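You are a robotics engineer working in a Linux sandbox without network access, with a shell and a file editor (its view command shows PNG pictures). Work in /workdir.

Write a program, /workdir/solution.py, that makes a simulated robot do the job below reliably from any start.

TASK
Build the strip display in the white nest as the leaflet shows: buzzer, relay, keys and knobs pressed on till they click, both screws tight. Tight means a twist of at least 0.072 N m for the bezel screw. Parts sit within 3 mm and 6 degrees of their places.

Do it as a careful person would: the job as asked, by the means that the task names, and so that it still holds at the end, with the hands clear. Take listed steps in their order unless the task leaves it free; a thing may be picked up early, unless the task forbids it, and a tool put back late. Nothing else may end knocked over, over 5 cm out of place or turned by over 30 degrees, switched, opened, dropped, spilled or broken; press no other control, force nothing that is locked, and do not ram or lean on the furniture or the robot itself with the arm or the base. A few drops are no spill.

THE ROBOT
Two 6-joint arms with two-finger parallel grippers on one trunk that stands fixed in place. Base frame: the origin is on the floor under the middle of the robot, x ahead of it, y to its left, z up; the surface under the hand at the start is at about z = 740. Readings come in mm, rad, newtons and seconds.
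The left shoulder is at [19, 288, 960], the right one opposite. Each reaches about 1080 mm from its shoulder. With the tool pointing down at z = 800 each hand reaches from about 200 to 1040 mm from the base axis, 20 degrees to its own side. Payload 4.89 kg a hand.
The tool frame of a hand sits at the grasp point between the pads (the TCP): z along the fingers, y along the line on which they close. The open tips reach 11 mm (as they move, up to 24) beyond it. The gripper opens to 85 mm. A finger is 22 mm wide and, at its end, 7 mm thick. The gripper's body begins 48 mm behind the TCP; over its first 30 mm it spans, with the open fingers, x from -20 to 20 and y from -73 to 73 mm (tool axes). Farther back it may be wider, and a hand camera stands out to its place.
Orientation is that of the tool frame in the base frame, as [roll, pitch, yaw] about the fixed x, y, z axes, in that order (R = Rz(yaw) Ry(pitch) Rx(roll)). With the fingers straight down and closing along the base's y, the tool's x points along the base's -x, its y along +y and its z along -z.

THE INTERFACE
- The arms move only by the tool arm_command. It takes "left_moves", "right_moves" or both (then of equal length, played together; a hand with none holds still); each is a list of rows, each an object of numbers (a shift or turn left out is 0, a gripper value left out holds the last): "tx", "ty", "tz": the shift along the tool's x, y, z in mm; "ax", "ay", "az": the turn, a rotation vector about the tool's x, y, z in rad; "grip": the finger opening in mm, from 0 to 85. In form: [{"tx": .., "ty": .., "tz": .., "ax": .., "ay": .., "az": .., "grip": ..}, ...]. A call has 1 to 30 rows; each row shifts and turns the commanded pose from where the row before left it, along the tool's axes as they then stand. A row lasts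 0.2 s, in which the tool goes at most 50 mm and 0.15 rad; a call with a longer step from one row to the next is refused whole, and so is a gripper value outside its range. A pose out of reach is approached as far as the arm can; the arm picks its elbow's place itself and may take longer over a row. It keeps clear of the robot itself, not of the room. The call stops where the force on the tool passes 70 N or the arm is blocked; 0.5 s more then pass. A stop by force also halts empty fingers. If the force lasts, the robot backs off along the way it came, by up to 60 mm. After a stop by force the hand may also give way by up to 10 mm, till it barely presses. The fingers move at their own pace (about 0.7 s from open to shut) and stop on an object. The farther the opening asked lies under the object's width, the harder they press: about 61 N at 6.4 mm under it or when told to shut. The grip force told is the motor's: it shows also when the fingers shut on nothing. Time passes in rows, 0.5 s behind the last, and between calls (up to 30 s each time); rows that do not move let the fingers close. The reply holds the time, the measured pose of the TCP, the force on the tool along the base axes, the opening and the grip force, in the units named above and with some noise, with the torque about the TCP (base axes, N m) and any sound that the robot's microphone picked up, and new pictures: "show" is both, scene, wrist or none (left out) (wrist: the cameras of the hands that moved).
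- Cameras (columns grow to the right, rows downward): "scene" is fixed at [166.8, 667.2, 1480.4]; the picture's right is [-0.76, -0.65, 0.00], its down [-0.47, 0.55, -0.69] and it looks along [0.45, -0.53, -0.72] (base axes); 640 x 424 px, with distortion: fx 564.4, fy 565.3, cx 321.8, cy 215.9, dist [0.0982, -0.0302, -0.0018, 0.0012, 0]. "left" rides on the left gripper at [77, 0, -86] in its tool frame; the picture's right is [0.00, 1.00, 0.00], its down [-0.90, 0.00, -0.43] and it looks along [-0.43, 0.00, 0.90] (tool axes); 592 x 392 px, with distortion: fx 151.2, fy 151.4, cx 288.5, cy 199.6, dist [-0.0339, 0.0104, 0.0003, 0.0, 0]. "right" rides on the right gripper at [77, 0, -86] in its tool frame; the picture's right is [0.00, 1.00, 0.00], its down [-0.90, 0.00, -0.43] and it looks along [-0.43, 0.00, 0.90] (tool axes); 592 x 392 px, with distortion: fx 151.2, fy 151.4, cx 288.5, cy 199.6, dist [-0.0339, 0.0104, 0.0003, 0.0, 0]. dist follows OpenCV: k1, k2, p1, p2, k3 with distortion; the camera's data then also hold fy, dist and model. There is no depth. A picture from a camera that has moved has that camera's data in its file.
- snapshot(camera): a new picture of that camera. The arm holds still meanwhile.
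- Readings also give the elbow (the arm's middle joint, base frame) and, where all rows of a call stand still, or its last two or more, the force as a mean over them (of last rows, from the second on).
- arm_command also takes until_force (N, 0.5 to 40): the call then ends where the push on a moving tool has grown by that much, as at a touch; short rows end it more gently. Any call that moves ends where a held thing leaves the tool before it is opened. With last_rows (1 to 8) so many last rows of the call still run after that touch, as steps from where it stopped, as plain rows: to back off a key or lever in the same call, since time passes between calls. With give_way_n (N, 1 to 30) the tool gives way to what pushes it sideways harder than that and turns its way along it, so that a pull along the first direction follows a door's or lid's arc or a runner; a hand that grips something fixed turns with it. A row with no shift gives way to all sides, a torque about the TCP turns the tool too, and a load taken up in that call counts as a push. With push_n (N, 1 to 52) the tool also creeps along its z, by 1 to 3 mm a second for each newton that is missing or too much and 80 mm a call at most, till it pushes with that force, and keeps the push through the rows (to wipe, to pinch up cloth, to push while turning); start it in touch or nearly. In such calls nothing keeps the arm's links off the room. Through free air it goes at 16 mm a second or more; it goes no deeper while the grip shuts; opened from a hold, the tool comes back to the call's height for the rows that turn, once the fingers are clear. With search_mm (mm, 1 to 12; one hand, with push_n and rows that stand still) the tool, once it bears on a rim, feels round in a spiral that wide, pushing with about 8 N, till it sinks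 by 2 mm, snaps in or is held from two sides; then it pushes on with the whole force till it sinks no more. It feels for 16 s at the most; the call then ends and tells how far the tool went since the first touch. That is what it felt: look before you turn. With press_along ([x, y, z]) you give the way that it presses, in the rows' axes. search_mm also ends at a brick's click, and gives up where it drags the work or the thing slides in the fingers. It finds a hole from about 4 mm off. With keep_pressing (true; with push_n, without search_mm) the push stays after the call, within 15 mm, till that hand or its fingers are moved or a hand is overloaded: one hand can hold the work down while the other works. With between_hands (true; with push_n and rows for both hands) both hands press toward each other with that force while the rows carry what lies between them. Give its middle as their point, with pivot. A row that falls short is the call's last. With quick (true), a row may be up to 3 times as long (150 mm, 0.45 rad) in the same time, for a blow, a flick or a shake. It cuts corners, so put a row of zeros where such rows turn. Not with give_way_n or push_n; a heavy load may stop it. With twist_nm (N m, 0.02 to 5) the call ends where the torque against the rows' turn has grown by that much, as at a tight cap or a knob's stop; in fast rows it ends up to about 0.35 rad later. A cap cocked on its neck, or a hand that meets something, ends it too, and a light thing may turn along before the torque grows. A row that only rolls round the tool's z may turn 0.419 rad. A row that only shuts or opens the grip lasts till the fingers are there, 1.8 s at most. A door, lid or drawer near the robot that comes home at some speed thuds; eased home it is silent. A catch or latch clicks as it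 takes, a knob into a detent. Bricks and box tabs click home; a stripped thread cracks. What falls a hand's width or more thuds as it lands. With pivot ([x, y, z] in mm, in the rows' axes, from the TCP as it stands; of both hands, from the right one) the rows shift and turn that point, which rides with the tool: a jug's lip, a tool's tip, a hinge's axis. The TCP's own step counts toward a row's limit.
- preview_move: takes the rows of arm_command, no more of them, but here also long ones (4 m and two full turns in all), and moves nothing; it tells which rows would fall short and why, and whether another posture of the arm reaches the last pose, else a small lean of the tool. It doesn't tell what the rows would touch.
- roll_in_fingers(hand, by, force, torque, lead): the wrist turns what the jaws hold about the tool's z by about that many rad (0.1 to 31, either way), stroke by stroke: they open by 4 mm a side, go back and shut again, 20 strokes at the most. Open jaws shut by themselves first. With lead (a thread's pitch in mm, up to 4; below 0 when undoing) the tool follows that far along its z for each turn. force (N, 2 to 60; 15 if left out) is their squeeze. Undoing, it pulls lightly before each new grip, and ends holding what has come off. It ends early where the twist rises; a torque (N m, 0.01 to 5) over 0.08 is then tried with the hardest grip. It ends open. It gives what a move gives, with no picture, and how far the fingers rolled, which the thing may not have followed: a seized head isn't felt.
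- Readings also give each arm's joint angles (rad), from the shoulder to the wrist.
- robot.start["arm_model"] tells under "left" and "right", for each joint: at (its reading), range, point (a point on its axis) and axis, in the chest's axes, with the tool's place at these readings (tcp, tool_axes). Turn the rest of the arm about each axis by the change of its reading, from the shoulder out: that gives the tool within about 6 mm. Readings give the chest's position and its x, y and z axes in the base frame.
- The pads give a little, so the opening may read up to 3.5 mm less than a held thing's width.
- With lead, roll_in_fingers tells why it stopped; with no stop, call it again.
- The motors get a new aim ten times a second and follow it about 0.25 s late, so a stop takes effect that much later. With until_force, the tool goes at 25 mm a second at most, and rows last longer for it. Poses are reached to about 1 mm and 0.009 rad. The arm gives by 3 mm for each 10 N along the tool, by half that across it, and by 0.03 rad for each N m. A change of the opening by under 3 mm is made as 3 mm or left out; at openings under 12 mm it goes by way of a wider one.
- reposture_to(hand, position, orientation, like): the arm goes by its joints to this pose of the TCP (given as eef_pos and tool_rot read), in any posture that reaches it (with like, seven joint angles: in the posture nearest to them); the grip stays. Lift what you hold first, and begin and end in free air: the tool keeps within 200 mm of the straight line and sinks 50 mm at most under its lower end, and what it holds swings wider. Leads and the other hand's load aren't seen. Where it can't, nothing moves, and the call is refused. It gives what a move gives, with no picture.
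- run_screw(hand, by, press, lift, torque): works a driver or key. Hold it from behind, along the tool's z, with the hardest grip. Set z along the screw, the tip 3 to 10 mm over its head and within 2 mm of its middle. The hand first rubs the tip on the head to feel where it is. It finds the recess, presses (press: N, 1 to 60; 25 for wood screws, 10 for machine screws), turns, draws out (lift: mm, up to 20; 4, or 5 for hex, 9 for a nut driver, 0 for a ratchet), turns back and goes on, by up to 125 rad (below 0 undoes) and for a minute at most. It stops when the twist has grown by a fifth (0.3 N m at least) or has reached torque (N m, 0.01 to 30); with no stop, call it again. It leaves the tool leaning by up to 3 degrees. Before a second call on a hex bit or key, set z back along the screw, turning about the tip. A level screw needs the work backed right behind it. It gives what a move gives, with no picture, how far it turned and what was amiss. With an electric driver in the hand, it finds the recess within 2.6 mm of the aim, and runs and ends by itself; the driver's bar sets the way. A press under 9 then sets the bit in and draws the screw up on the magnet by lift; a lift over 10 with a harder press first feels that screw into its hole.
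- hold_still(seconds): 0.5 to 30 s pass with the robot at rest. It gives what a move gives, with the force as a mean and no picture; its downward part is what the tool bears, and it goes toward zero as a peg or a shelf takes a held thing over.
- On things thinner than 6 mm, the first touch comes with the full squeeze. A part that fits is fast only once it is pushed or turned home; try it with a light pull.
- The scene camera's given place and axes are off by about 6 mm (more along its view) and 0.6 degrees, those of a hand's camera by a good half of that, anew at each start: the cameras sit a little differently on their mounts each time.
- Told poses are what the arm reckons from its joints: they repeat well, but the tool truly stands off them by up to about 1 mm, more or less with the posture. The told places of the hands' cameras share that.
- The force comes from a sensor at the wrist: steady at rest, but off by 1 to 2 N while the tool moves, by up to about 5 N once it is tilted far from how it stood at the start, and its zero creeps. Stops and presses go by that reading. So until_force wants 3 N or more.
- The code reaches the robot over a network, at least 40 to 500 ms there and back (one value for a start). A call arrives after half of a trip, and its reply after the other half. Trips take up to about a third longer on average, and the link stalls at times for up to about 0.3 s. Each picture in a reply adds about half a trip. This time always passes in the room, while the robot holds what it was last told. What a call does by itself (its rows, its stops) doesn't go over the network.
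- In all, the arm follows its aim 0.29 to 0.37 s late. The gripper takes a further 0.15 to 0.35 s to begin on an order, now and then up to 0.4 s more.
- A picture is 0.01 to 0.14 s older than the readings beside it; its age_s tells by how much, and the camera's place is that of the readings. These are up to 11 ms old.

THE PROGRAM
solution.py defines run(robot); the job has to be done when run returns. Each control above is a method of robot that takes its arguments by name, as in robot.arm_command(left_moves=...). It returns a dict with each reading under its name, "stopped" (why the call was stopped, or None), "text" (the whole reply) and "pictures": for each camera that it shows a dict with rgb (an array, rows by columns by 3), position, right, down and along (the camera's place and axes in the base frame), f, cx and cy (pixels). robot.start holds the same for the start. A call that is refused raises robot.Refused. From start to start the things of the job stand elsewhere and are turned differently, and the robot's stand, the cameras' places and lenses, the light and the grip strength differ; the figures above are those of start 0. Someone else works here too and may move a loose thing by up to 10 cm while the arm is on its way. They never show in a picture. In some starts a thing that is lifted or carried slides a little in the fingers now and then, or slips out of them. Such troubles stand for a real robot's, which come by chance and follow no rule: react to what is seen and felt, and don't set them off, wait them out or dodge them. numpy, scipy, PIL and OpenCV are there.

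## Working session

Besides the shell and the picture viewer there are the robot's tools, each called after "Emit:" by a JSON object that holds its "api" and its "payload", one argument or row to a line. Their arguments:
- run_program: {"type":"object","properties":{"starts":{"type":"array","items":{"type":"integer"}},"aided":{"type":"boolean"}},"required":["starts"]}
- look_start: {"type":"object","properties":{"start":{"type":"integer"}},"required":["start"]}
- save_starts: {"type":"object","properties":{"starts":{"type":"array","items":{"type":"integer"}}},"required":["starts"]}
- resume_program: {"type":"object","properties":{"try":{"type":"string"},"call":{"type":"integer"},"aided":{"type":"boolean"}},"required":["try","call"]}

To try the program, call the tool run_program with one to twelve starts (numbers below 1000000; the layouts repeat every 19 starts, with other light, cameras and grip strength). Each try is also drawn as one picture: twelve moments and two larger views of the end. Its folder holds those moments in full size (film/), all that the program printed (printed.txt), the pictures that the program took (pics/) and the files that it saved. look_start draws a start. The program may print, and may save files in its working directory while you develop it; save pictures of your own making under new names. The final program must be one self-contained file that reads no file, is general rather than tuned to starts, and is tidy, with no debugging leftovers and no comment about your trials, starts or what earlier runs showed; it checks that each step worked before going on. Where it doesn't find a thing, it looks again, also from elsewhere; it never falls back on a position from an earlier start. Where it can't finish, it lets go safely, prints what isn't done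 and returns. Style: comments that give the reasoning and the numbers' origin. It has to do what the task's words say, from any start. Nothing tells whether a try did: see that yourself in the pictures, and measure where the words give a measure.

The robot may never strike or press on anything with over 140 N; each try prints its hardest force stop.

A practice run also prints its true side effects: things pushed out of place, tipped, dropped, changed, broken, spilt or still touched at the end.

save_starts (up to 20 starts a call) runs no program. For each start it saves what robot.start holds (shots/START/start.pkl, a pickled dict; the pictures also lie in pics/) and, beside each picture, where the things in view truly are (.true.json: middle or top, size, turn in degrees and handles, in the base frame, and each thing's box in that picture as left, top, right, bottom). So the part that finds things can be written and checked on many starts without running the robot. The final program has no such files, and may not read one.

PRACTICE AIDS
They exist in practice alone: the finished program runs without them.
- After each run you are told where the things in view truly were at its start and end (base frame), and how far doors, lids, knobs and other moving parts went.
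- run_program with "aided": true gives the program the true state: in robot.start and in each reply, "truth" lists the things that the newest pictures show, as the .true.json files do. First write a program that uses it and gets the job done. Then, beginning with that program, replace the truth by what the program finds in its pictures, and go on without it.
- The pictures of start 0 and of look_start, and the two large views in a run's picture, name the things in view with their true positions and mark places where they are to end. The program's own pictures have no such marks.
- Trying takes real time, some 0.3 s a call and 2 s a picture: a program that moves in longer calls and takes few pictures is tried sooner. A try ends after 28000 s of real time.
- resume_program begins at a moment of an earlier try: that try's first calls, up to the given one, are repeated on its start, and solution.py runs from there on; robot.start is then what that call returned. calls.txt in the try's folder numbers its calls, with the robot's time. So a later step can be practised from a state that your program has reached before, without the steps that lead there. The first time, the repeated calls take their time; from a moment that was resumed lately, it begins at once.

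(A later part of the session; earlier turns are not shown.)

```bash
cd /workdir && cat dev/s6_hands.py
```

```text
# ----------------------------------------------------------------------------------------------
# Grips
# ----------------------------------------------------------------------------------------------

# A part that stands on its foot: its width between the pads, how high the finger tips stay above its foot, and
# where along its x it may be gripped. The board is gripped by its metal can.
STANDING = {
    "housing": (50.5, 5, (0, -30, 30)), "board": (16, 3.5, (3,)), "screen": (43, 2, (0, -25, 25)),
    "bezel": (58, 10, (0, -50, 50)), "driver": (42, 173, (0,)), "buzzer": (14, 2, (0, -5, 5)),
    "relay": (13, 2, (0, -4, 4)), "spacer": (12, 4, (0, -5, 5, -7, 7)), "knob": (22.6, 3, (0, -5, 5)),
    "screw": (9, 14, (0, -5, 5)), **{key: (11, 13, (0, -4, 4)) for key in SWITCHES},
}

# A lying part is set upright by a quarter turn of the hand, from this lean one way to the rest of it the other
# way, where the camera still clears the table.
TILT = math.radians(55)
LEANS = (-0.35, 0.35, -0.55, 0.55, 0.8)     # close to its shoulder, an arm reaches the table only with a leaning hand


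@dataclass
class Grip:
    hold: np.ndarray        # the tool's pose in the part's axes
    width: float
    gap: float              # the opening before and after
    cost: float = 0.0


def pinch(width, low, lean=0.0, shift=0.0):
    """The tool's pose over a spot, closing along y and leaning toward x, with the middle of its tips shifted along
    x and their lowest corner that high. The pads are 21.4 mm wide."""
    return at(shift, 0, low + 10.7 * abs(math.sin(lean))) @ pitched(lean) @ DOWN @ at(z=-tip_length(width) - 0.2)


def turns_of(kind):
    """The turns about its z that leave a standing part the same."""
    steps = {"housing": 1, "board": 1, "bezel": 1, "screen": 2, "relay": 2, "driver": 2}.get(kind, 24)
    return [at(yaw=2 * PI * k / steps) for k in range(steps)]


def footprint(kind, rest):
    """The lowest and the highest corner of the box round a part in that pose."""
    corners = apply(rest, box_points(*SHAPES[kind].bounds, 1000))
    return corners.min(0), corners.max(0)


def plain_grips(thing, awkward=False):
    """Grips from above on a thing as it rests, the better ones first.

    The awkward ones lean, or take a small part endwise or askew; they serve only to move it to a better place."""
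    rest = np.eye(4) if thing.upright else LYING[thing.kind]
    start, end = footprint(thing.kind, rest)
    length, width, _ = end - start
    width, low, shifts = STANDING[thing.kind] if thing.upright else (width, 1.2, (0, -6, 6))
    ways = [(at(shift), 0, width, 0, 0.7 * (shift != shifts[0])) for shift in shifts]
    if awkward:
        ways += [(at(shifts[0]), lean, width, 0, 4 * abs(lean)) for lean in LEANS]
    if awkward and thing.radius > 20:
        ways += [(at(share * length), 0, end[1] - start[1], 0, 2) for share in (-0.3, -0.2, 0.2, 0.3)]
    if awkward and thing.radius < 20 and length != width:
        endwise = at((start + end)[0] / 2, yaw=PI / 2)
        ways += [(endwise, lean, length, 0, 2 + 4 * abs(lean)) for lean in (0, *LEANS)]
        ways += [(endwise @ at(shift), 0, length, 0, 2.5) for shift in (-7, 7)]
        # The pads' edges take its last 7 mm, and turn it straight. A screw's shank is only 4 mm thick, and a pad
        # may ride up on it: that is the last resort.
        for x, side in ((start[0], -1), (end[0], 1)):
            span, cost = (4, 14) if (thing.kind, side) == ("screw", -1) else (width, 4)
            ways += [(at(x - 3.5 * side, yaw=skew) @ at(7.2 * side), 0, span, 8 * abs(skew), cost + 4 * abs(skew))
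                     for skew in (0, -0.25, 0.25, -0.5, 0.5)]
    cramped = thing.perched and thing.radius < 20
    if cramped:     # the pads' very edges, higher tips and a narrower opening keep off what is round it
        ways += [(at(side * (length / 2 + 2)), 0, width, 0, 3) for side in (-1, 1)]
        ways += [(raised(place, lift), *rest_of_way, cost + lift / 5) for place, *rest_of_way, cost in ways
                 for lift in ((3, 6) if thing.upright else (2.5,))]
    yaws = (0,) if thing.upright and len(turns_of(thing.kind)) > 1 else (0, PI)
    # Leaning tips reach deepest at one corner, so that corner is brought to 3 mm from the part's middle.
    grips = [Grip(inv(rest) @ place @ at(yaw=yaw) @ pinch(span, low, lean, np.sign(lean) * (3 - 10.7 * math.cos(lean))),
                  span, span + more + spare, cost + 20 / spare - 2)
             for place, lean, span, more, cost in ways for yaw in yaws for spare in (10, 5, 3)[:2 + cramped]]
    return sorted(grips, key=lambda grip: grip.cost)


def tilted_grip(kind, standing=False):
    """The grip that turns a lying part upright, or a standing one onto its side. A screw is held by its head.

    On a short part the pads' corners stand out, so that it drops the last 2 or 3 mm."""
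    start, end = footprint(kind, LYING[kind])
    width = (end - start)[1]
    hold = inv(LYING[kind]) @ pinch(width, 1, TILT, -7.1 if kind == "screw" else -1.1)
    if standing:
        corner = apply(hold, (10.7, 0, tip_length(width)))[2]
        hold = hold @ at(max(0, 1 - corner) / hold[2, 0])
    return Grip(hold, width, width + 11)


@dataclass
class Plan:
    arm: Arm
    grip: Grip
    start: np.ndarray       # the part's pose, turned so that the grip applies
    goal: np.ndarray
    cost: float


# ----------------------------------------------------------------------------------------------
# Looking, picking up and setting down
# ----------------------------------------------------------------------------------------------

class Hands:
    """The two arms at work in the room. One works at a time, while the other waits at its home."""

    def __init__(self, robot):
        self.robot = robot
        self.arms = [Arm(robot, "left"), Arm(robot, "right")]
        self.room = Room(self.arms)
        self.troubles, self.chance = 0, np.random.default_rng(0)
        self.failures = []      # the places where grips have failed in the present step

    def jitter(self, shape=()):
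        """Added to costs: the more troubles a step has had, the more it is tried in other ways."""
        return min(self.troubles, 8) * self.chance.random(shape)

    def failed_at(self, thing):
        return sum(size(place - thing.middle) < 15 for place in self.failures)

    def by_preference(self):
        return sorted(self.arms, key=lambda arm: (arm.mishaps, arm is not self.arm))

    def go(self, arm, goal, gap=None, look=False, skip=()):
        """Takes the tool to the goal by a clear way, and the fingers to that opening on the way."""
        legs = self.room.route(arm, goal, arm.gap if gap is None else gap, skip)
        if legs is None:
            arm.mishaps += 1
            raise NoWay("no clear way is found")
        if arm is not self.arm:
            self.go(self.arm, self.arm.home)
            self.arm = arm
        up, across, down = legs
        if gap is None or abs(gap - arm.gap) < 2:
            gap = None
        else:
            across += across[-1:] * (6 - len(across))       # the fingers take up to 1.4 s
        return arm.follow(up + across + down, gap, len(up), look)

    def viewpoints(self, arm, point, height, yaws, back, leans):
        """Clear tool poses from which the camera sees a point, the lower and the nearer ones first."""
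        gap, now = arm.gap if arm.load else 85, arm.posture(arm.aim[None])[2]
        turns = heading(-arm.aim[:3, 0]) + np.arange(0, 2 * PI, PI / 6) if yaws is None else yaws
        covers = [thing for thing in self.room.large if thing.distance(point[None])[0] > 0]
        for lift, lean, far in product((0, 25, 55, 100, 160, 230), leans, back):
            eyes = [at(*point[:2], TABLE + height + lift, yaw) @ at(-far * (1 + lift / height)) for yaw in turns]
            tools = np.array([eye @ pitched(lean) @ DOWN @ at(*-arm.mount[:3, 3]) for eye in eyes])
            room = self.room.clearance(arm, tools, gap, travel=True)
            for k in np.argsort(abs(arm.posture(tools)[2] - now) + self.jitter(len(tools))):
                if room[k] > 10 and in_sight(point[None], eyes[k][:3, 3], covers)[0]:
                    yield tools[k], gap

    def look_at(self, point, height=140.0, arms=None, yaws=None, back=(17, 70), leans=(0, -0.45)):
        """A picture of a point, from a camera that stands at least that high over the table, and so far back."""
        for arm in arms or self.by_preference():
            for tool, gap in islice(self.viewpoints(arm, point, height, yaws, back, leans), 3):
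                with suppress(NoWay):
                    self.go(arm, tool, gap, look=True)
                    return arm.view
        raise NoWay("a place can't be looked at")

    def notice(self, view):
        """Takes in what a picture shows. A large patch that nothing explains means that a large thing has moved."""
        places = self.room.see(view)
        for thing in [thing for thing in self.room.large if thing.kind in LARGE]:
            if any(thing.distance(np.r_[place, TABLE][None])[0] < 110 for place in places):
                if place_again(thing, view, self.room.things)[1] < 0.45:
                    self.search(thing.kind, thing.middle)

    def search(self, kind, last):
        """Looks over the table, from where a thing of that kind was last outward, until one shows."""
        places = grid((560, 0), (200, 460), 200, TABLE).reshape(-1, 3) + (0, 60, 0)
        places = [np.r_[last[:2], TABLE]] + sorted((place for place in places if inward(self.room.outline, place) > -20),
                                                   key=lambda place: size(place - last))
        for height in (380,) if kind in LARGE else (240, 180):
            views = []
            for place in places:
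                try:
                    views.append(self.look_at(place, height, back=(50, 120)))
                except NoWay:
                    continue
                if kind in LARGE:
                    thing = self.room.find_large(kind, views, middle=place, half=240)
                else:
                    self.notice(views[-1])
                    thing = self.room.nearest(kind, last)
                if thing:
                    return thing
        return None

    def find_again(self, last):
        """Looks for a large part that isn't where it was: from three sides round that place, then all over."""
        views = []
        for shift in ((50, 0, 0), (-50, 70, 0), (-50, -70, 0)):
            with suppress(NoWay):
                views.append(self.look_at(np.r_[last.middle[:2], TABLE + 20] + shift, 250))
        self.room.large = [thing for thing in self.room.large if thing.kind != last.kind]
        thing = find_fallen(last, views, self.room.things, self.chance)
        if thing:
            self.room.add(thing)
        elif not self.search(last.kind, last.middle):
            raise Trouble(f"the {last.kind} isn't found")

    def find(self, kind, near, arms=None):
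        """A thing of that kind on the table, placed by a picture from close above it."""
        for _ in range(10):
            thing = self.room.nearest(kind, near) or self.search(kind, near)
            if thing is None and self.room.doubts:
                self.room.doubts = []       # there is no other, so the doubted ones get a new chance
                continue
            if thing is None:
                break
            near = thing.middle
            try:
                view = self.look_at(near, max(140, 2 * (near[2] - TABLE) + 125), arms)
            except NoWay:
                self.room.doubts += [(kind, near)] * 2
                continue
            if kind in LARGE:
                pose, quality = place_again(thing, view, self.room.things)
                log("  find", kind, (pose - thing.pose)[:2, 3], round(quality, 2))
                if quality < (0.6 if thing.perched else 0.8):
                    self.arm.lost = thing
                    raise Trouble(f"the {kind} isn't where it was")
                thing.pose = pose
                self.notice(view)
                return thing
            self.notice(view)
            thing = min((thing for thing in self.room.small if thing.kind == kind and size(thing.middle - near) < 45),
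                        key=lambda thing: (thing.hemmed, size(thing.middle - near)), default=None)
            quality = self.place_small(thing, view) if thing else 0
            if quality > 0.6 or (quality and self.room.doubt(thing)):
                return thing
            if quality:
                self.room.doubts.append((kind, thing.middle))
        raise Trouble(f"no {kind} is found on the table")

    def place_small(self, thing, view):
        """Finds how a small part rests, and gives how well that fits. What fits in no way is noted as a mere lump."""
        best, best_quality = None, 0.0
        covers = [other for other in self.room.things if other is not thing]
        poses = postures(thing.kind, thing.middle, heading(thing.pose[:3, 0 if thing.upright else 2]))
        # From afar, a part is a few pixels wide and any posture fits: then the likeliest one counts.
        # From near, a lying relay or buzzer still fits a standing one fairly.
        enough = 0.55 if size(thing.middle - view.eye) > 220 else 0.95 if thing.kind in ("relay", "buzzer") else 0.8
        # A patch that was partly hidden is off by some mm.
        for pose in (shifted(pose, (x, y, 0)) for pose in poses for x, y in ((0, 0), (4, 0), (-4, 0), (0, 4), (0, -4))):
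            pose, quality = place_again(Thing(thing.kind, pose), view, covers)
            if quality > best_quality + 0.05:
                best, best_quality = pose, quality
            if best_quality > enough:
                break
        log("  find", thing.kind, None if best is None else (best[:3, 3], best[:3, 2]), round(best_quality, 2))
        if best_quality > 0.4:
            thing.pose = best
            return best_quality
        self.room.forget(thing)
        self.room.add(Thing("lump", at(*thing.middle[:2], TABLE), 2 * thing.seen_from))
        return 0

    def costs(self, arm, grip, poses, thing):
        """What speaks against that grip on a part at each of these poses: the less room, the more."""
        tools = np.array(poses) @ grip.hold
        above = np.array([raised(tool, 45) for tool in tools])
        room = np.min([self.room.clearance(arm, tool, gap, [thing])
                       for tool, gap in ((tools, grip.gap), (tools, grip.width), (above, grip.gap))], 0)
        return np.where(room > 0.8, 10 / np.clip(room, 0.8, 10), np.inf), arm.posture(tools)[2]

    def choose(self, thing, grips, goals, then=None, arms=None):
        """The best way to take a thing to one of the goals, where the grip `then` has to suit it too. Or None."""
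        starts = [thing.pose @ turn for turn in (turns_of(thing.kind) if thing.upright else [np.eye(4)])]
        best = None
        for arm in arms or self.by_preference():
            now = arm.posture(arm.aim[None])[2]
            later = self.costs(arm, then, goals, thing)[0] - 1 if then else np.zeros(len(goals))
            for grip in grips:
                fixed = grip.cost + 1.5 * (arm is not self.arm) + 3 * arm.mishaps + self.jitter()
                if best and fixed + 2 >= best.cost - 0.5:
                    continue
                first, first_roll = self.costs(arm, grip, starts, thing)
                if np.isinf(first).all():
                    continue
                last, last_roll = self.costs(arm, grip, goals, thing)
                # Earlier goals are liked a little better, and so are short turns of the wrist.
                cost = (fixed + (first + 0.12 * abs(first_roll - now))[:, None] + last + later
                        + np.linspace(0, 0.2, len(goals)) + 0.12 * abs(first_roll[:, None] - last_roll))
                cost += self.jitter(cost.shape) / 2
                i, j = np.unravel_index(cost.argmin(), cost.shape)
                if cost[i, j] < (best.cost if best else np.inf):
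                    best = Plan(arm, grip, starts[i], goals[j], cost[i, j])
        log("  plan", thing.kind, best and (best.arm.side, round(best.grip.cost, 1), round(best.cost, 1)))
        return best

    def take(self, thing, plan, anyhow=False):
        """Picks a thing up as planned, after a second look from just above it: it may have been moved.

        anyhow: it will do if the fingers hold it in another way."""
        arm, grip = plan.arm, plan.grip
        thing.pose = plan.start
        self.failures.append(thing.middle)      # this stays if a trouble comes between
        for _ in range(3):
            tool = thing.pose @ grip.hold
            self.go(arm, raised(tool, 60 if thing.kind == "driver" else 20), grip.gap, look=True, skip=[thing])
            pose, quality = place_again(thing, arm.view, self.room.things)
            if thing.perched and thing.radius < 20:
                pose, quality = thing.pose, 1       # on the work, its edges are lost among the others
            if thing.kind == "screw" and size((pose - thing.pose)[:3, 3]) < 5:
                pose = thing.pose                   # the view from above is the truer
            if thing.upright and len(turns_of(thing.kind)) > 4:
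                pose[:3, :3] = thing.pose[:3, :3]   # a round part tells no turn
            moved = size((pose @ grip.hold - tool)[:3, 3] if thing.radius > 20 else (pose - thing.pose)[:3, 3])
            log("  take", thing.kind, (pose - thing.pose)[:2, 3], round(quality, 2))
            if moved > 8 or quality < 0.3:
                raise Trouble(f"the {thing.kind} isn't where it was")
            thing.pose, tool = pose, pose @ grip.hold
            if moved < 3:
                break
        else:
            raise Trouble(f"the {thing.kind} doesn't lie still")
        arm.move(raised(tool, 18), 8)
        tilted = tool[2, 2] > -0.7
        touched = arm.move(raised(tool, 3 * tilted), 2.5, until_force=6)
        if tilted and not touched:
            # A leaning hand's height is known to a millimetre only, and that would become the part's error
            # sideways: the table itself is the measure.
            touched = arm.feel_down(6.5, 5)
            log("  table", arm.pose[2, 3] - tool[2, 3] + 1, touched, arm.force)
            if abs(arm.pose[2, 3] - tool[2, 3] + 1) < 2:
                thing.pose, touched = raised(thing.pose, arm.pose[2, 3] - tool[2, 3] + 1), False
                arm.move(thing.pose @ grip.hold)
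        if touched and arm.pose[2, 3] > tool[2, 3] + (3 if thing.perched else 1.5):
            raise Trouble(f"the fingers met something beside the {thing.kind}")
        # 6.4 mm under the width gives the full grip; the housing's thin walls get two thirds of it.
        arm.rest(grip=grip.width - (5.5 if thing.kind == "housing" else 7))
        log("  gap", arm.gap, grip.width, arm.force)
        thinnest = 4 if thing.kind == "screw" else np.ptp(thing.shape.bounds, axis=0).min()
        if not (abs(arm.gap - grip.width) < (1.8 if thing.radius < 20 else 3.5)
                or anyhow and thing.radius < 20 and arm.squeeze > 15 and thinnest - 1.5 < arm.gap < grip.gap - 1):
            arm.rest(grip=grip.gap)
            raise Trouble(f"the fingers didn't shut on the {thing.kind}")
        hold = inv(arm.pose) @ thing.pose
        hold[1, 3] -= apply(hold, grip.hold[:3, 3])[1]      # the pads draw the part to their middle
        self.failures.pop()
        self.room.forget(thing)
        arm.load, arm.hold, thing.pose = thing, hold, arm.pose @ hold
        arm.rise(80 if thing.kind == "driver" else 16, 8)

    def release(self, arm, gap):
        """Opens the fingers. Gives what they held."""
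        thing, arm.load = arm.load, None
        arm.rest(grip=gap)
        return thing

    def set_down(self, arm, goal, gap):
        """Sets the load down on the table at that pose."""
        self.go(arm, raised(goal @ inv(arm.hold), 14))
        arm.feel_down(18)
        log("  down", arm.load.kind, arm.load.pose[:3, 3] - goal[:3, 3], arm.force)
        if arm.load.pose[2, 3] > goal[2, 3] + 8:        # up to that, the load has merely slid down in the fingers
            self.room.add(Thing("lump", at(*goal[:2, 3], TABLE), np.inf))
            raise Trouble("something lies in the way")
        thing = self.release(arm, gap)
        thing.pose, thing.seen_from = goal, np.inf
        self.room.add(thing)
        return thing

    def table_goals(self, thing, upright):
        """Poses at free places on the table for a thing, standing or lying."""
        near = (thing.middle + self.room.get("nest").middle) / 2
        spots = self.room.free_spots(near, 25 + 0.3 * thing.radius)
        spots = np.vstack([spots[:4], spots[4:100:12]])
        goals = [at(*spot, TABLE, yaw) @ (np.eye(4) if upright else LYING[thing.kind])
                 for spot in spots for yaw in np.arange(0, 2 * PI, PI / 4)]
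        foot = box_points(*thing.shape.bounds, 12)
        others = [other for other in self.room.things if other is not thing]
        return [goal for goal in goals if thing.radius < 20 or (
            inward(self.room.outline, apply(goal, foot)).min() > 5
            and all(other.distance(apply(goal, foot)).min() > 10 for other in others))]

    def touches(self, thing):
        """Tool poses in which the shut finger tips bear on a thing's top: plumb ones first, then leaning ones."""
        middle = thing.middle + 36 * (thing.kind == "bezel") * thing.pose[:3, 0]       # beside the bezel's window
        points = np.vstack([grid(middle, 12, 2, middle[2] + z).reshape(-1, 3) for z in np.arange(-20, 20, 0.5)])
        points = points[thing.distance(points) < 0.3]
        tops = points[points[:, 2] > points[:, 2].max() - 0.7]
        face, tools = box_points((-9, -5, tip_length(0)), (9, 5, tip_length(0)), 4.5), []
        for k in range(240):
            way, roll = self.chance.uniform(0, 2 * PI, 2)
            tool = at(yaw=way) @ pitched(0.15 * (k // 48)) @ at(yaw=roll) @ DOWN
            lowest = min(apply(tool, face), key=lambda point: point[2] + self.chance.random() / 10)
            tools.append(shifted(tool, 0.75 * self.chance.choice(tops) + 0.25 * tops.mean(0) - lowest))
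        return np.array(tools)

    def drag(self, thing):
        """Draws a thing away from what hems it in, with the shut finger tips on its top."""
        others = [other for other in self.room.things if other is not thing]
        rim, tools = apply(thing.pose, box_points(*thing.shape.bounds, 6)), self.touches(thing)

        def freedom(shift):     # loose small parts give way, so they count less
            points = np.vstack([rim + share * shift for share in (0.3, 0.6, 1)])
            rooms = [other.distance(points) + 8 * (other in self.room.small) for other in others]
            return np.minimum(np.min(rooms + [inward(self.room.outline, points)], 0), 20).mean() + self.jitter() / 3

        shifts = [length * turn[:3, 0] for turn in turns_of("knob") for length in (30, 12)]
        for shift, arm in product(sorted(shifts, key=freedom, reverse=True)[:16], self.by_preference()):
            clear = tools
            for step in (0 * shift, (0, 0, 45), shift / 3, shift / 1.5, shift):
                clear = clear[self.room.clearance(arm, [shifted(tool, step) for tool in clear], 0, [thing]) > 1.5] if len(clear) else clear
            if len(clear):
                self.go(arm, raised(clear[0], 8), gap=0, skip=[thing])
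                if arm.feel_down(13):
                    arm.rise(-2)        # the arm's give makes that a push of 4 N
                    arm.move(shifted(arm.aim, shift), 3, until_force=12)
                log("  drag", thing.kind, thing.middle, shift, arm.pose[:3, 3] - clear[0][:3, 3], clear[0][2, 2], arm.force)
                arm.withdraw()
                arm.lost, thing.pose = thing, shifted(thing.pose, (arm.pose - clear[0])[:3, 3] * (1, 1, 0))
                return

    def move_aside(self, thing):
        """Takes a thing that can't be gripped as it should to a place where it can."""
        goals = self.table_goals(thing, thing.upright)
        then = plain_grips(thing)[0] if thing.upright else tilted_grip(thing.kind)
        plan = goals and self.failed_at(thing) % 4 < 3 and self.choose(thing, plain_grips(thing, True), goals, then)
        if not plan:
            self.failures.append(thing.middle)
            self.drag(thing)
            raise Trouble(f"the {thing.kind} couldn't be gripped where it was")
        self.take(thing, plan, anyhow=True)
        return self.set_down(plan.arm, plan.goal, plan.grip.gap)

    def foot_dimple(self, thing):
        """How plainly a bore shows in a lying part's foot. None where that can't be looked at."""
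        try:
            view = self.look_at(apply(thing.pose, (0, 0, -3)), 72, yaws=[heading(thing.pose[:3, 2])], back=(58,), leans=(-0.5, 0))
        except NoWay:
            return None
        thing.pose = place_again(thing, view, self.room.things)[0]
        covers = [other for other in self.room.things if other is not thing]
        plain = view.shows(apply(thing.pose, grid((0, 0), 3, 6, 0).reshape(-1, 3)), covers, 0).all()
        log("  bore", round(dimple(view, thing.pose, BORED[thing.kind]), 2), view.eye[2] - TABLE, plain)
        return dimple(view, thing.pose, BORED[thing.kind]) if plain and size(thing.middle - view.eye) < 190 else None

    def stand_up(self, thing):
        """Sets a lying part on its foot, or first moves it to where that can be done. Gives the part."""
        if thing.kind in BORED:
            flip = inv(LYING[thing.kind]) @ at(yaw=PI) @ LYING[thing.kind]
            dimples = []
            for _ in range(2):
                thing.pose = thing.pose @ flip
                dimples.append(self.foot_dimple(thing))
                if (dimples[-1] or 0) > 0.3:        # closed ends stay under half of that
                    break
            else:
                other, this = (0.15 if found is None else found for found in dimples)
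                if None in dimples and abs(other - this) < 0.1:
                    return self.move_aside(thing)
                if other > this:
                    thing.pose = thing.pose @ flip
        plan = self.choose(thing, [tilted_grip(thing.kind)], self.table_goals(thing, True))
        if plan is None or inward(self.room.outline, thing.middle) < 20:
            return self.move_aside(thing)
        self.take(thing, plan)
        return self.set_down(plan.arm, plan.goal, plan.grip.gap)

    def upside_down(self, thing):
        """Whether the last picture shows a bore in a standing part's top."""
        if thing.kind not in BORED:
            return False
        found = dimple(self.arm.view, thing.pose @ at(z=thing.shape.bounds[1][2]), BORED[thing.kind])
        log("  top", thing.kind, round(found, 2))
        return found > 0.25

    def lay_down(self, thing):
        """Lays a standing part on its side. Gives the part."""
        plan = self.choose(thing, [tilted_grip(thing.kind, True)], self.table_goals(thing, False))
        if plan is None:
            return self.move_aside(thing)
        self.take(thing, plan)
        return self.set_down(plan.arm, plan.goal, plan.grip.gap)

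    def fetch(self, kind, goals):
        """Picks up a part of that kind so that it can go to one of the goals. Gives the plan."""
        near, arms = goals[0][:3, 3], None
        for _ in range(10):
            thing = self.find(kind, near, arms)
            self.room.doubts.append((kind, thing.middle))       # this stays if a trouble comes between
            arms = None
            if thing.radius > 20 and (thing.perched or self.failed_at(thing) > 1):
                thing = self.move_aside(thing)
                self.find_again(thing)      # only flat on the table are its two ends told apart for sure
            elif thing.radius < 20 and self.failed_at(thing):
                thing = self.move_aside(thing)
            elif not thing.upright and kind != "screw":
                thing = self.stand_up(thing)
            elif self.upside_down(thing):
                thing = self.lay_down(thing)
            else:
                plan = self.choose(thing, plain_grips(thing) if thing.upright else [tilted_grip(kind)], goals)
                if plan is None or (kind == "screw" and inward(self.room.outline, thing.middle) < 20):
                    thing = self.move_aside(thing)
                elif plan.arm is not self.arm:
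                    arms = [plan.arm, self.arm]       # each arm places a thing best by its own camera
                else:
                    self.take(thing, plan)
                    self.room.doubts.pop()
                    return plan
            self.room.doubts.pop()
            near = thing.middle
        raise Trouble(f"the {kind} didn't come to lie as it should")
```

```bash
cd /workdir && cat dev/s7_job.py
```

```text
# ----------------------------------------------------------------------------------------------
# The job
# ----------------------------------------------------------------------------------------------

@dataclass
class Seat:
    kind: str
    base: str               # what it is placed by
    pose: np.ndarray        # in the base's axes
    entry: float            # off its line, it first meets something this far above its seat
    snaps: bool = False
    part: Thing = None      # once it is put on
    clicked: bool = False   # for a screw: the driver's clutch has clicked on it

    @property
    def name(self):
        return f"the {self.kind} at {self.pose[0, 3]:.0f}, {self.pose[1, 3]:.0f} mm from the strip's middle"


TIGHT = 0.072


def leaflet_seats():
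    """The parts' seats in the leaflet's order.

    The white key comes last of the keys, or the fingers would find no room for the others. A screw is let go with
    its tip 3 mm into its boss, and slides on down to the thread."""
    return [
        Seat("housing", "nest", at(z=NEST_TOP), 5), Seat("board", "housing", at(z=8.7), 19.5),
        Seat("buzzer", "board", at(BUZZER_PEG, 0, 2), 5.5, True), Seat("relay", "board", at(RELAY_PEG, 0, 2), 5, True),
        *(Seat(key, "board", at(x, y, 4.3), 6.5, True) for key, (x, y) in SWITCHES.items()),
        *(Seat("spacer", "housing", at(x, y, 10.7), 17.5) for x, y in PINS),
        Seat("screen", "housing", at(SCREEN_X, 0, 22), 6), Seat("bezel", "housing", at(z=8.2), 35),
        *(Seat("screw", "bezel", at(x, 0, 18.8), 6) for x in (-SCREW_X, SCREW_X)),
        *(Seat("knob", "bezel", at(x, 0, 25.4), 9.6, True) for x in (-SHAFT_X, SHAFT_X)),
    ]


class Job(Hands):
    def __init__(self, robot):
        super().__init__(robot)
        self.work_views = []        # the last pictures of the work as it should be
        self.driver_rest = None     # how the driver stood in its block

    def survey(self):
        """Finds the table and the things on it, and calibrates both hands."""
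        views = []
        for arm in self.arms:
            arm.aim, arm.offset = shifted(arm.aim, arm.offset), np.zeros(3)
        for arm in self.arms:       # the tallest thing, the leaflet, ends 265 mm above the table
            arm.move(at(*arm.aim[:2, 3], max(arm.aim[2, 3], 1045)) @ DOWN, grip=85)
            arm.move(arm.home)
        for arm in self.arms:
            for x, y in ((700, 400), (700, 130), (430, 130), (430, 420)):
                arm.move(at(x, arm.sign * y, 1045) @ DOWN, look=True)
                views.append(arm.view)
            arm.move(arm.home)
        self.map_room(views)
        for arm in self.arms[::-1]:
            self.calibrate(arm, first=arm is self.arms[1])
        nest = self.room.built[0]
        self.map_room(views, nest)

    def map_room(self, views, nest=None):
        room = self.room
        room.outline, room.large, room.small, room.built = find_table(views), [], [], [nest] if nest else []
        for kind in LARGE:
            if not room.get(kind):
                room.find_large(kind, views)
        for kind in LARGE:
            if not room.get(kind) and not self.search(kind, np.array([560, 0, TABLE])) and kind in ("nest", "block"):
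                raise Stuck(f"the {kind} isn't found")
        if not nest:
            room.built = [room.get("nest")]
            room.large.remove(room.built[0])
        for view in views:
            room.see(view)
        log("room", [(t.kind, *t.middle[:2].round().tolist()) for t in room.things])

    def calibrate(self, arm, first):
        """Finds how the camera sits on the hand, from five pictures of the empty nest and a touch on it.

        The first arm places the nest; what the other sees differently becomes that arm's offset."""
        nest = self.room.built[0]
        yaw = heading(nest.pose[:3, 0])
        views = []
        for along, turn, height in ((-80, 1, 150), (80, 1, 150), (40, 0, 150), (0, 1, 215), (-40, 2, 150)):
            yaws = yaw + turn * PI / 2 + np.array([0, -0.3, 0.3])
            for share in (1, 0):
                with suppress(NoWay):
                    views.append(self.look_at(apply(nest.pose, (share * along, 0, 14)), height, [arm], yaws, leans=(0,)))
                    break
        self.go(arm, nest.pose @ at(z=NEST_TOP + 8 + tip_length(0), yaw=PI / 2) @ DOWN, gap=0)
        if not arm.feel_down(14, 5) or len(views) < 3:
            raise Trouble("the nest can't be felt and seen")
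        low = arm.pose[2, 3] - tip_length(0) - NEST_TOP - TABLE

        def scene(values, guess):
            mount, pose = guess @ frame(values[:3], values[3:6]), shifted(nest.pose, (*values[6:8], low))
            return [(view, nest.shape, inv(view.tool @ mount) @ pose @ at(yaw=values[8]), [(view.hand, inv(mount))])
                    for view in views]

        # A camera sits up to 10 mm off along its view: too far for one fit to be sure of the right edges.
        guesses = [TOLD_MOUNT @ at(z=z) for z in (0, -7, 7)]
        fits = [fit(partial(scene, guess=guess), [4, 4, 4, 0.01, 0.01, 0.01, 10, 10, 0.05], (12, 12, 8, 8, 5, 3, 2, 1.5))
                for guess in guesses]
        found, guess = max(zip(fits, guesses), key=lambda pair: pair[0].share)
        log("calibration", arm.side, found.values[:3], 1000 * found.values[3:6], found.values[6:], low, found.share, len(views))
        if found.share < 0.85:
            arm.rise(30)
            raise Trouble("the nest's edges don't fit its pictures")
        arm.mount = guess @ frame(found.values[:3], found.values[3:6])
        if first:
            nest.pose = shifted(nest.pose, (*found.values[6:8], 0)) @ at(yaw=found.values[8])
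        arm.offset = np.r_[(0, 0) if first else found.values[6:8], low]
        arm.aim = shifted(arm.aim, -arm.offset)
        arm.rise(30)

    def sight_work(self, view):
        """Places the work anew by a picture. Gives whether enough of it shows.

        It has a millimetre of play in the nest. Each fit starts from the middle of that, so errors don't add up."""
        nest, *work = self.room.built
        centring = nest.pose @ at(z=NEST_TOP) @ inv(work[0].pose) if work else np.eye(4)
        work = work or [nest]
        before = [thing.pose for thing in work]
        for thing in work:
            thing.pose = centring @ thing.pose
        motion, found = align([thing for thing in work if thing.kind in LARGE], [view], self.room.things,
                              on_plane(1, 0.008), (3, 2, 1.5, 1.5))
        motion[2, 3] = 0
        log("  work", found.values[:3], round(1000 * found.values[5], 1), round(found.share, 2), found.count)
        shows = found.share > 0.4 and found.count > 60 and size(found.values[:2]) < 3
        for thing, pose in zip(work, before):
            thing.pose = motion @ thing.pose if shows else pose
        return shows

    def sight_load(self, arm):
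        """Places a large load anew in the fingers. The pads fix it sideways; it may slide down and swing."""
        best, best_score = None, 0.62
        pads = arm.pose @ at(z=tip_length(arm.gap) - 4)
        for swing, slide in product((0, -0.08, 0.08, -0.16, 0.16), (0, 4, 8, 12)):
            thing = Thing(arm.load.kind, raised(pads @ pitched(swing) @ inv(pads) @ arm.load.pose, -slide))
            motion, found = align([thing], [arm.view], [], (1.5, 0.5, 2, 0.005, 0.03, 0.02), (3, 2.5, 1.5, 1.5), arm.pose)
            # Of two poses that fit about as well, the one that has moved less between the pads is the likelier.
            moved = inv(pads) @ motion @ thing.pose @ inv(arm.load.pose) @ pads
            score = found.share - 0.02 * abs(moved[0, 3]) - 0.003 * abs(moved[2, 3]) - 0.5 * abs(moved[0, 2])
            if score > best_score + 0.03:
                log("  load", thing.kind, swing, slide, moved[:3, 3], 1000 * rotvec(moved), round(found.share, 2), found.count)
                best, best_score = motion @ thing.pose, score
            if best_score > 0.88:
                break
        if best is None:
            raise Trouble(f"the {arm.load.kind} has slid in the fingers")
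        arm.load.pose, arm.hold = best, inv(arm.pose) @ best

    def lower_into(self, arm, seat, local):
        """Brings the load down onto its seat, at that pose in the base's axes. Feels for it where it sticks."""
        base, large, screw = self.room.get(seat.base), arm.load.radius > 20, seat.kind == "screw"

        def over(height):
            return raised(base.pose @ local @ inv(arm.hold), seat.entry + height)

        def stands_high():
            return arm.load.pose[2, 3] - (base.pose @ local)[2, 3] > (3 if seat.snaps else 1.2 if screw else 2)

        if large:
            # A large part hides the work, so that is looked at from beside it.
            side = base.pose[:3, 1] * np.sign((arm.load.middle - base.middle) @ base.pose[:3, 1])
            for shift in (80 * side, -80 * side):
                with suppress(NoWay):
                    self.go(arm, shifted(over(13), shift), look=True)
                    self.sight_work(arm.view)
                    self.sight_load(arm)
                    break
        for _ in range(2):
            self.go(arm, over(13), look=True)
            if large:
                self.sight_load(arm)
            if not self.sight_work(arm.view) and not large:
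                raise Trouble("the work doesn't show as it should")
            if screw:
                # Held by its head, a screw swings over when its tip is dragged: it is lifted from spot to spot.
                # A millimetre below its seat, the pads would meet the bezel.
                for shift in sorted(grid((0, 0), 2, 1, 0).reshape(-1, 3), key=size)[:21]:
                    arm.move(shifted(over(4), shift), 4)
                    arm.feel_down(seat.entry + 4, 5)
                    log("  at", (inv(base.pose @ local) @ arm.load.pose)[:3, 3], arm.force)
                    if not stands_high():
                        return arm.rise(1)
            else:
                arm.move(over(7), 4)
                arm.feel_down(seat.entry + 8.5, 8 if large else 6)
                log("  at", (inv(base.pose @ local) @ arm.load.pose)[:3, 3], arm.force)
                if stands_high() and large:
                    arm.push(10)
                    log("  at", (inv(base.pose @ local) @ arm.load.pose)[:3, 3], arm.force)
                if stands_high():
                    arm.push(10, search_mm=3)
                    log("  searched", (inv(base.pose @ local) @ arm.load.pose)[:3, 3])
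                if seat.snaps and not arm.clicked and not stands_high():
                    arm.push(0.75 * arm.squeeze)        # pushed harder than it is gripped, a part slides in the fingers
                if (seat.snaps and arm.clicked) or not stands_high():
                    return
            arm.rise(over(13)[2, 3] - arm.aim[2, 3], 8)
        raise Trouble(f"the {seat.kind} doesn't go onto its seat")

    def press_home(self, arm, thing):
        """Presses on a part's top with the shut finger tips, which can't slip as a grip does."""
        grip = Grip(pinch(0, thing.shape.bounds[1][2] + 1), 0, 0)
        poses = [thing.pose @ turn for turn in turns_of("knob")]
        cost, roll = self.costs(arm, grip, poses, thing)
        tool = poses[np.argmin(np.minimum(cost, 20) + 0.12 * abs(roll - arm.posture(arm.aim[None])[2]))] @ grip.hold
        self.go(arm, raised(tool, 8), gap=0)
        arm.feel_down(11)
        for force in (30, 50):      # push fits take 45 N at most
            if not arm.clicked:
                arm.push(force, 8)
        log("  pressed", arm.clicked, arm.pose[2, 3] - tool[2, 3] + 1, arm.force)
        arm.withdraw()

    def look_over_work(self):
        """Two pictures of the whole work, from above its two halves."""
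        nest = self.room.built[0]
        yaws = heading(nest.pose[:3, 1]) + np.array([0, PI, -0.4, 0.4, PI - 0.4, PI + 0.4])
        ends = sorted((apply(nest.pose, (x, 0, 30)) for x in (-55, 55)), key=lambda end: size(end - self.arm.aim[:3, 3]))
        return [self.look_at(end, 175, yaws=yaws) for end in ends]

    def check_work(self, views):
        """No hand may come near work that has left its nest. In it, three quarters of its edges show, or more."""
        work = [thing for thing in self.room.built[1:] if thing.kind in LARGE]
        found = align(work, views, self.room.things, on_plane(1, 0.008), (3, 2, 1.5, 1.5))[1]
        log("  check", round(found.share, 2))
        if found.share < 0.55:
            raise Trouble("the work doesn't lie in its nest as it should")

    def sits(self, thing, views):
        """Whether the pictures show a part where it was put."""
        if thing.radius < 20:
            self.sight_work(min(views, key=lambda view: size(view.eye - thing.middle)))
        motion, found = align([thing], views, self.room.things, (1.5, 1.5, 1.5, 0.003, 0.01, 0.02), axes=thing.pose)
        moved = apply(motion, thing.middle) - thing.middle
        log("  inspect", thing.kind, moved, 1000 * found.values[3:], round(found.share, 2), found.count)
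        if thing.radius < 20:
            return found.share > 0.55 and size(moved) < 3
        if found.share < 0.7 or size(apply(motion, thing.corners) - thing.corners).max() > 3.5:
            return False
        thing.pose = shifted(thing.pose, (*moved[:2], 0)) @ at(yaw=found.values[5])
        return True

    def put_on(self, seat):
        base = self.room.get(seat.base)
        plan = self.fetch(seat.kind, [base.pose @ seat.pose @ turn for turn in turns_of(seat.kind)])
        arm, local = plan.arm, inv(base.pose) @ plan.goal
        arm.sounds = ""
        self.lower_into(arm, seat, local)
        seat.part = self.release(arm, plan.grip.gap)
        seat.part.pose = base.pose @ local @ at(z=-5 * (seat.kind == "screw"))
        self.room.built.append(seat.part)
        arm.withdraw()

    def install(self, seat):
        """Puts a part on and checks it. Called again after a trouble, it goes on from where it was."""
        if seat.part is None:
            self.put_on(seat)
        if seat.snaps and not seat.clicked:
            if not self.arm.clicked:
                self.press_home(self.arm, seat.part)
            seat.clicked = self.arm.clicked
        for _ in range(2):      # one poor picture shall not undo a good step
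            views = self.look_over_work()
            if self.sits(seat.part, views) and not seat.snaps or seat.clicked:
                break
        else:
            self.room.forget(seat.part)
            self.arm.lost, seat.part = seat.part, None
            raise Trouble(f"the {seat.kind} doesn't sit as it should")
        self.check_work(views)
        self.work_views = views
        for view in views:
            self.notice(view)

    def take_driver(self, holes):
        """Picks up the electric driver with a hand that can take it to these holes."""
        block, driver = self.room.get("block"), self.room.get("driver")
        view = self.look_at(driver.middle + (0, 0, 110), 340, self.arms[::-1], back=(60,))
        block.pose, quality = place_again(block, view, self.room.things)
        log("  block", block.pose[:3, 3], quality)
        if quality < 0.6:
            self.search("block", block.middle)
            raise Trouble("the tool block isn't where it was")
        driver.pose = at(*apply(block.pose, (-DRIVER_X, 0, DRIVER_TIP)), heading(driver.pose[:3, 0]))
        driver.pose, quality = place_again(driver, view, self.room.things)
        log("  driver", driver.pose[:3, 3], quality)
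        grips = [Grip(plain_grips(driver)[0].hold, 42, 62)]
        plans = [[self.choose(driver, grips, [hole @ turn for turn in turns_of("knob")], arms=[arm]) for hole in holes]
                 for arm in self.arms]
        if not any(map(all, plans)):
            raise Stuck("no hand can take the driver to the screws")
        self.take(driver, min(filter(all, plans), key=lambda both: sum(plan.cost for plan in both))[0])
        self.driver_rest = at(-DRIVER_X, yaw=round(heading((inv(block.pose) @ driver.pose)[:3, 0]) / PI) * PI)

    def aim_driver(self, arm, place, height):
        """Takes the driver, upright, to that height over a place, and places it anew in the fingers."""
        grip, poses = Grip(inv(arm.hold), 42, 42), [at(*place) @ turn for turn in turns_of("knob")]
        cost, roll = self.costs(arm, grip, [raised(pose, height) for pose in poses], arm.load)
        pose = poses[np.argmin(np.minimum(cost, 20) + abs(roll - arm.posture(arm.aim[None])[2]) + abs(roll) / 2)]
        self.go(arm, raised(pose, height) @ inv(arm.hold), look=True)
        self.sight_load(arm)
        return pose

    def drive(self, arm, screw):
        """Drives a screw in till the driver's clutch clicks. Gives whether it is tight.

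        The twist that stays on the bit is at most what the clutch let through, and it fades. Where it doesn't
        prove the screw tight, the clutch has to click a second time."""
        head, clicks = apply(screw.pose, (0, 0, 20)), 0
        for shift in (0, 0, 2, -2):        # the tip's place is least sure toward the camera
            pose = self.aim_driver(arm, head, 16)
            arm.move(raised(pose, 5 - 5 * clicks) @ inv(arm.hold) @ at(shift), 4)
            slack, arm.sounds = arm.twist(), ""
            # The clutch lets go at about 0.09 N m; the limit given lies above that, and only guards the thread.
            arm.take(self.robot.run_screw(hand=arm.side, by=60, press=10, lift=4, torque=0.12))
            arm.resume()
            loaded = arm.moment[2]
            # The bit goes 3.5 mm into the head, and the screw 5 mm down.
            clicks += arm.clicked and arm.load.pose[2, 3] < head[2] - 6
            log("  screw", arm.reply["stopped"], arm.sounds, slack, loaded, arm.force, arm.load.pose[:3, 3] - head, arm.reply["clock"])
            # The twist jams the bit in the head, and it would lift the work: turn back first.
            for _ in range(3):
                if arm.moment[2] - slack > 0.03:
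                    arm.move(arm.aim @ at(yaw=-0.009))
                    arm.rest(3)
            arm.rise(10, 1.5)
            twist = loaded - (slack + arm.twist()) / 2      # the sensor's zero creeps
            log("  twist", twist, arm.moment[2], arm.force)
            arm.rise(15, 5)
            if clicks >= (1 if twist >= TIGHT else 2):
                print(f"A screw is tight: the clutch has clicked, and {twist:.3f} N m stayed on the bit.")
                return True
        return False

    def put_driver_back(self, arm):
        """Stands the driver in its hole in the block again, turned as it was."""
        block = self.room.get("block")

        def over(height):
            return raised(block.pose @ self.driver_rest, height) @ inv(arm.hold)

        self.go(arm, over(84), look=True)
        self.sight_load(arm)
        block.pose, quality = place_again(block, arm.view, self.room.things)
        log("  block", block.pose[:3, 3], quality)
        arm.move(over(76), 4)
        if arm.feel_down(12):
            log("  on block", (inv(block.pose) @ arm.load.pose)[:3, 3])
            arm.push(6, search_mm=4)
        for _ in range(3):      # the shaft rubs in its hole, and that may end a move early
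            if not arm.move(over(DRIVER_TIP + 6), 4, until_force=8):
                break
        arm.feel_down(10)
        log("  driver back", (inv(block.pose) @ arm.load.pose)[:3, 3], arm.force)
        if arm.load.pose[2, 3] > TABLE + DRIVER_TIP + 12:
            arm.rise(over(84)[2, 3] - arm.aim[2, 3], 8)
            raise Trouble("the driver doesn't go into its hole")
        self.room.add(self.release(arm, 62))

    def tighten(self, seats):
        loose = [seat for seat in seats if seat.kind == "screw" and not seat.clicked]
        if loose:
            self.take_driver([raised(seat.part.pose, 28) for seat in loose])
            for seat in loose:
                seat.clicked = self.drive(self.arm, seat.part)
                seat.part.pose = raised(seat.part.pose, -5 * seat.clicked)
            self.put_driver_back(self.arm)
        if not all(seat.clicked for seat in loose):
            raise Trouble("a screw isn't tight")

    def take_off_work(self, kind, on_table):
        """Looks for a small part on the nest and the work, and moves it to the table.

        on_table: it seems to have fallen there. If not, a faint sign of it on the work is worth three tries."""
        nest, pairs, views = self.room.built[0], [], []
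        for view in self.work_views:
            self.go(view.arm, view.tool, 85, look=True)
            pairs.append((view, view.arm.view))
        place, strength = find_change(pairs, self.room.built)
        if strength < (0.1 if on_table else 0.04):
            return
        for side in (-1, 1):
            with suppress(NoWay):
                views.append(self.look_at(place + 50 * side * nest.pose[:3, 1], 165, back=(17,)))
        stray, plain = place_stray(kind, place, pairs, views, self.room.built)
        failures = self.failed_at(stray)
        if not stray.perched or any(thing.distance(stray.middle[None])[0] < 1 for thing in self.room.built):
            return
        # At the nest's edge, it may show as on the table too: after a failed grip, that is tried in turn.
        twins = [thing for thing in self.room.small if thing.kind == kind and size(thing.middle - stray.middle) < 22]
        if (plain and strength > 0.1 or not on_table and failures < 3) and not (twins and failures % 2):
            self.room.small = [thing for thing in self.room.small if thing not in twins] + [stray]
            self.move_aside(stray)

    def recover(self, lost):
        """Finds a part that has gone astray."""
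        def on_table():
            return sum(thing.kind == lost.kind and not thing.hemmed for thing in self.room.small)

        if lost.kind == "driver":
            raise Stuck("the driver has fallen")
        if lost.radius > 20:
            return self.find_again(lost)
        self.room.small = [thing for thing in self.room.small if not thing.perched and thing is not lost]
        before = on_table()
        self.notice(self.look_at(lost.middle, 220))
        if self.room.built[0].distance(np.r_[lost.middle[:2], TABLE][None])[0] < 150:
            self.take_off_work(lost.kind, on_table() > before)

    def let_go(self, arm):
        """Empties a hand: the driver goes back into its block, a part down on a free place."""
        arm.rise(20, 10)
        if arm.load.kind == "driver":
            return self.put_driver_back(arm)
        thing = arm.load
        grip = Grip(inv(arm.hold), arm.gap, arm.gap + 10)
        goals = self.table_goals(thing, thing.upright and thing.kind != "screw")
        order = np.argsort(self.costs(arm, grip, goals, thing)[0] + self.jitter(len(goals)))
        clear = (k for k in order[:12] if self.room.route(arm, raised(goals[k] @ inv(arm.hold), 14), arm.gap))
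        self.set_down(arm, goals[next(clear, order[0])], grip.gap)

    def attempt(self, step, *arguments):
        """Does a step. After a trouble, it first sets things right and then tries again."""
        self.troubles, self.failures = 0, []
        for arm in self.arms:
            arm.mishaps, arm.lost = 0, None
        while self.troubles < 20:
            try:
                for arm in self.arms:
                    if arm.load:
                        self.let_go(arm)
                    if arm.lost:
                        self.recover(arm.lost)
                        arm.lost = None
                return step(*arguments)
            except Trouble as trouble:
                print(f"Again, since {trouble}.")
                self.troubles += 1
        raise Stuck("it went wrong twenty times")


def run(robot):
    job, seats = Job(robot), leaflet_seats()
    steps = [("the survey", job.survey)] + [(seat.name, job.install, seat) for seat in seats]
    steps.insert(-2, ("tightening the screws", job.tighten, seats))     # before the two knobs
    try:
        while steps:
            log("STEP", steps[0][0], job.arm.reply["clock"])
            job.attempt(*steps[0][1:])
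            steps.pop(0)
        print("The strip display is built.")
    except (Stuck, robot.Refused) as why:
        print(f"Stopped, since {why}. Not done: {steps[0][0]}, and the {len(steps) - 1} steps after it.")
    try:
        job.attempt(lambda: job.go(job.arm, job.arm.home, gap=85))
    except (Stuck, robot.Refused) as why:
        print(f"The hand isn't clear, since {why}.")
```

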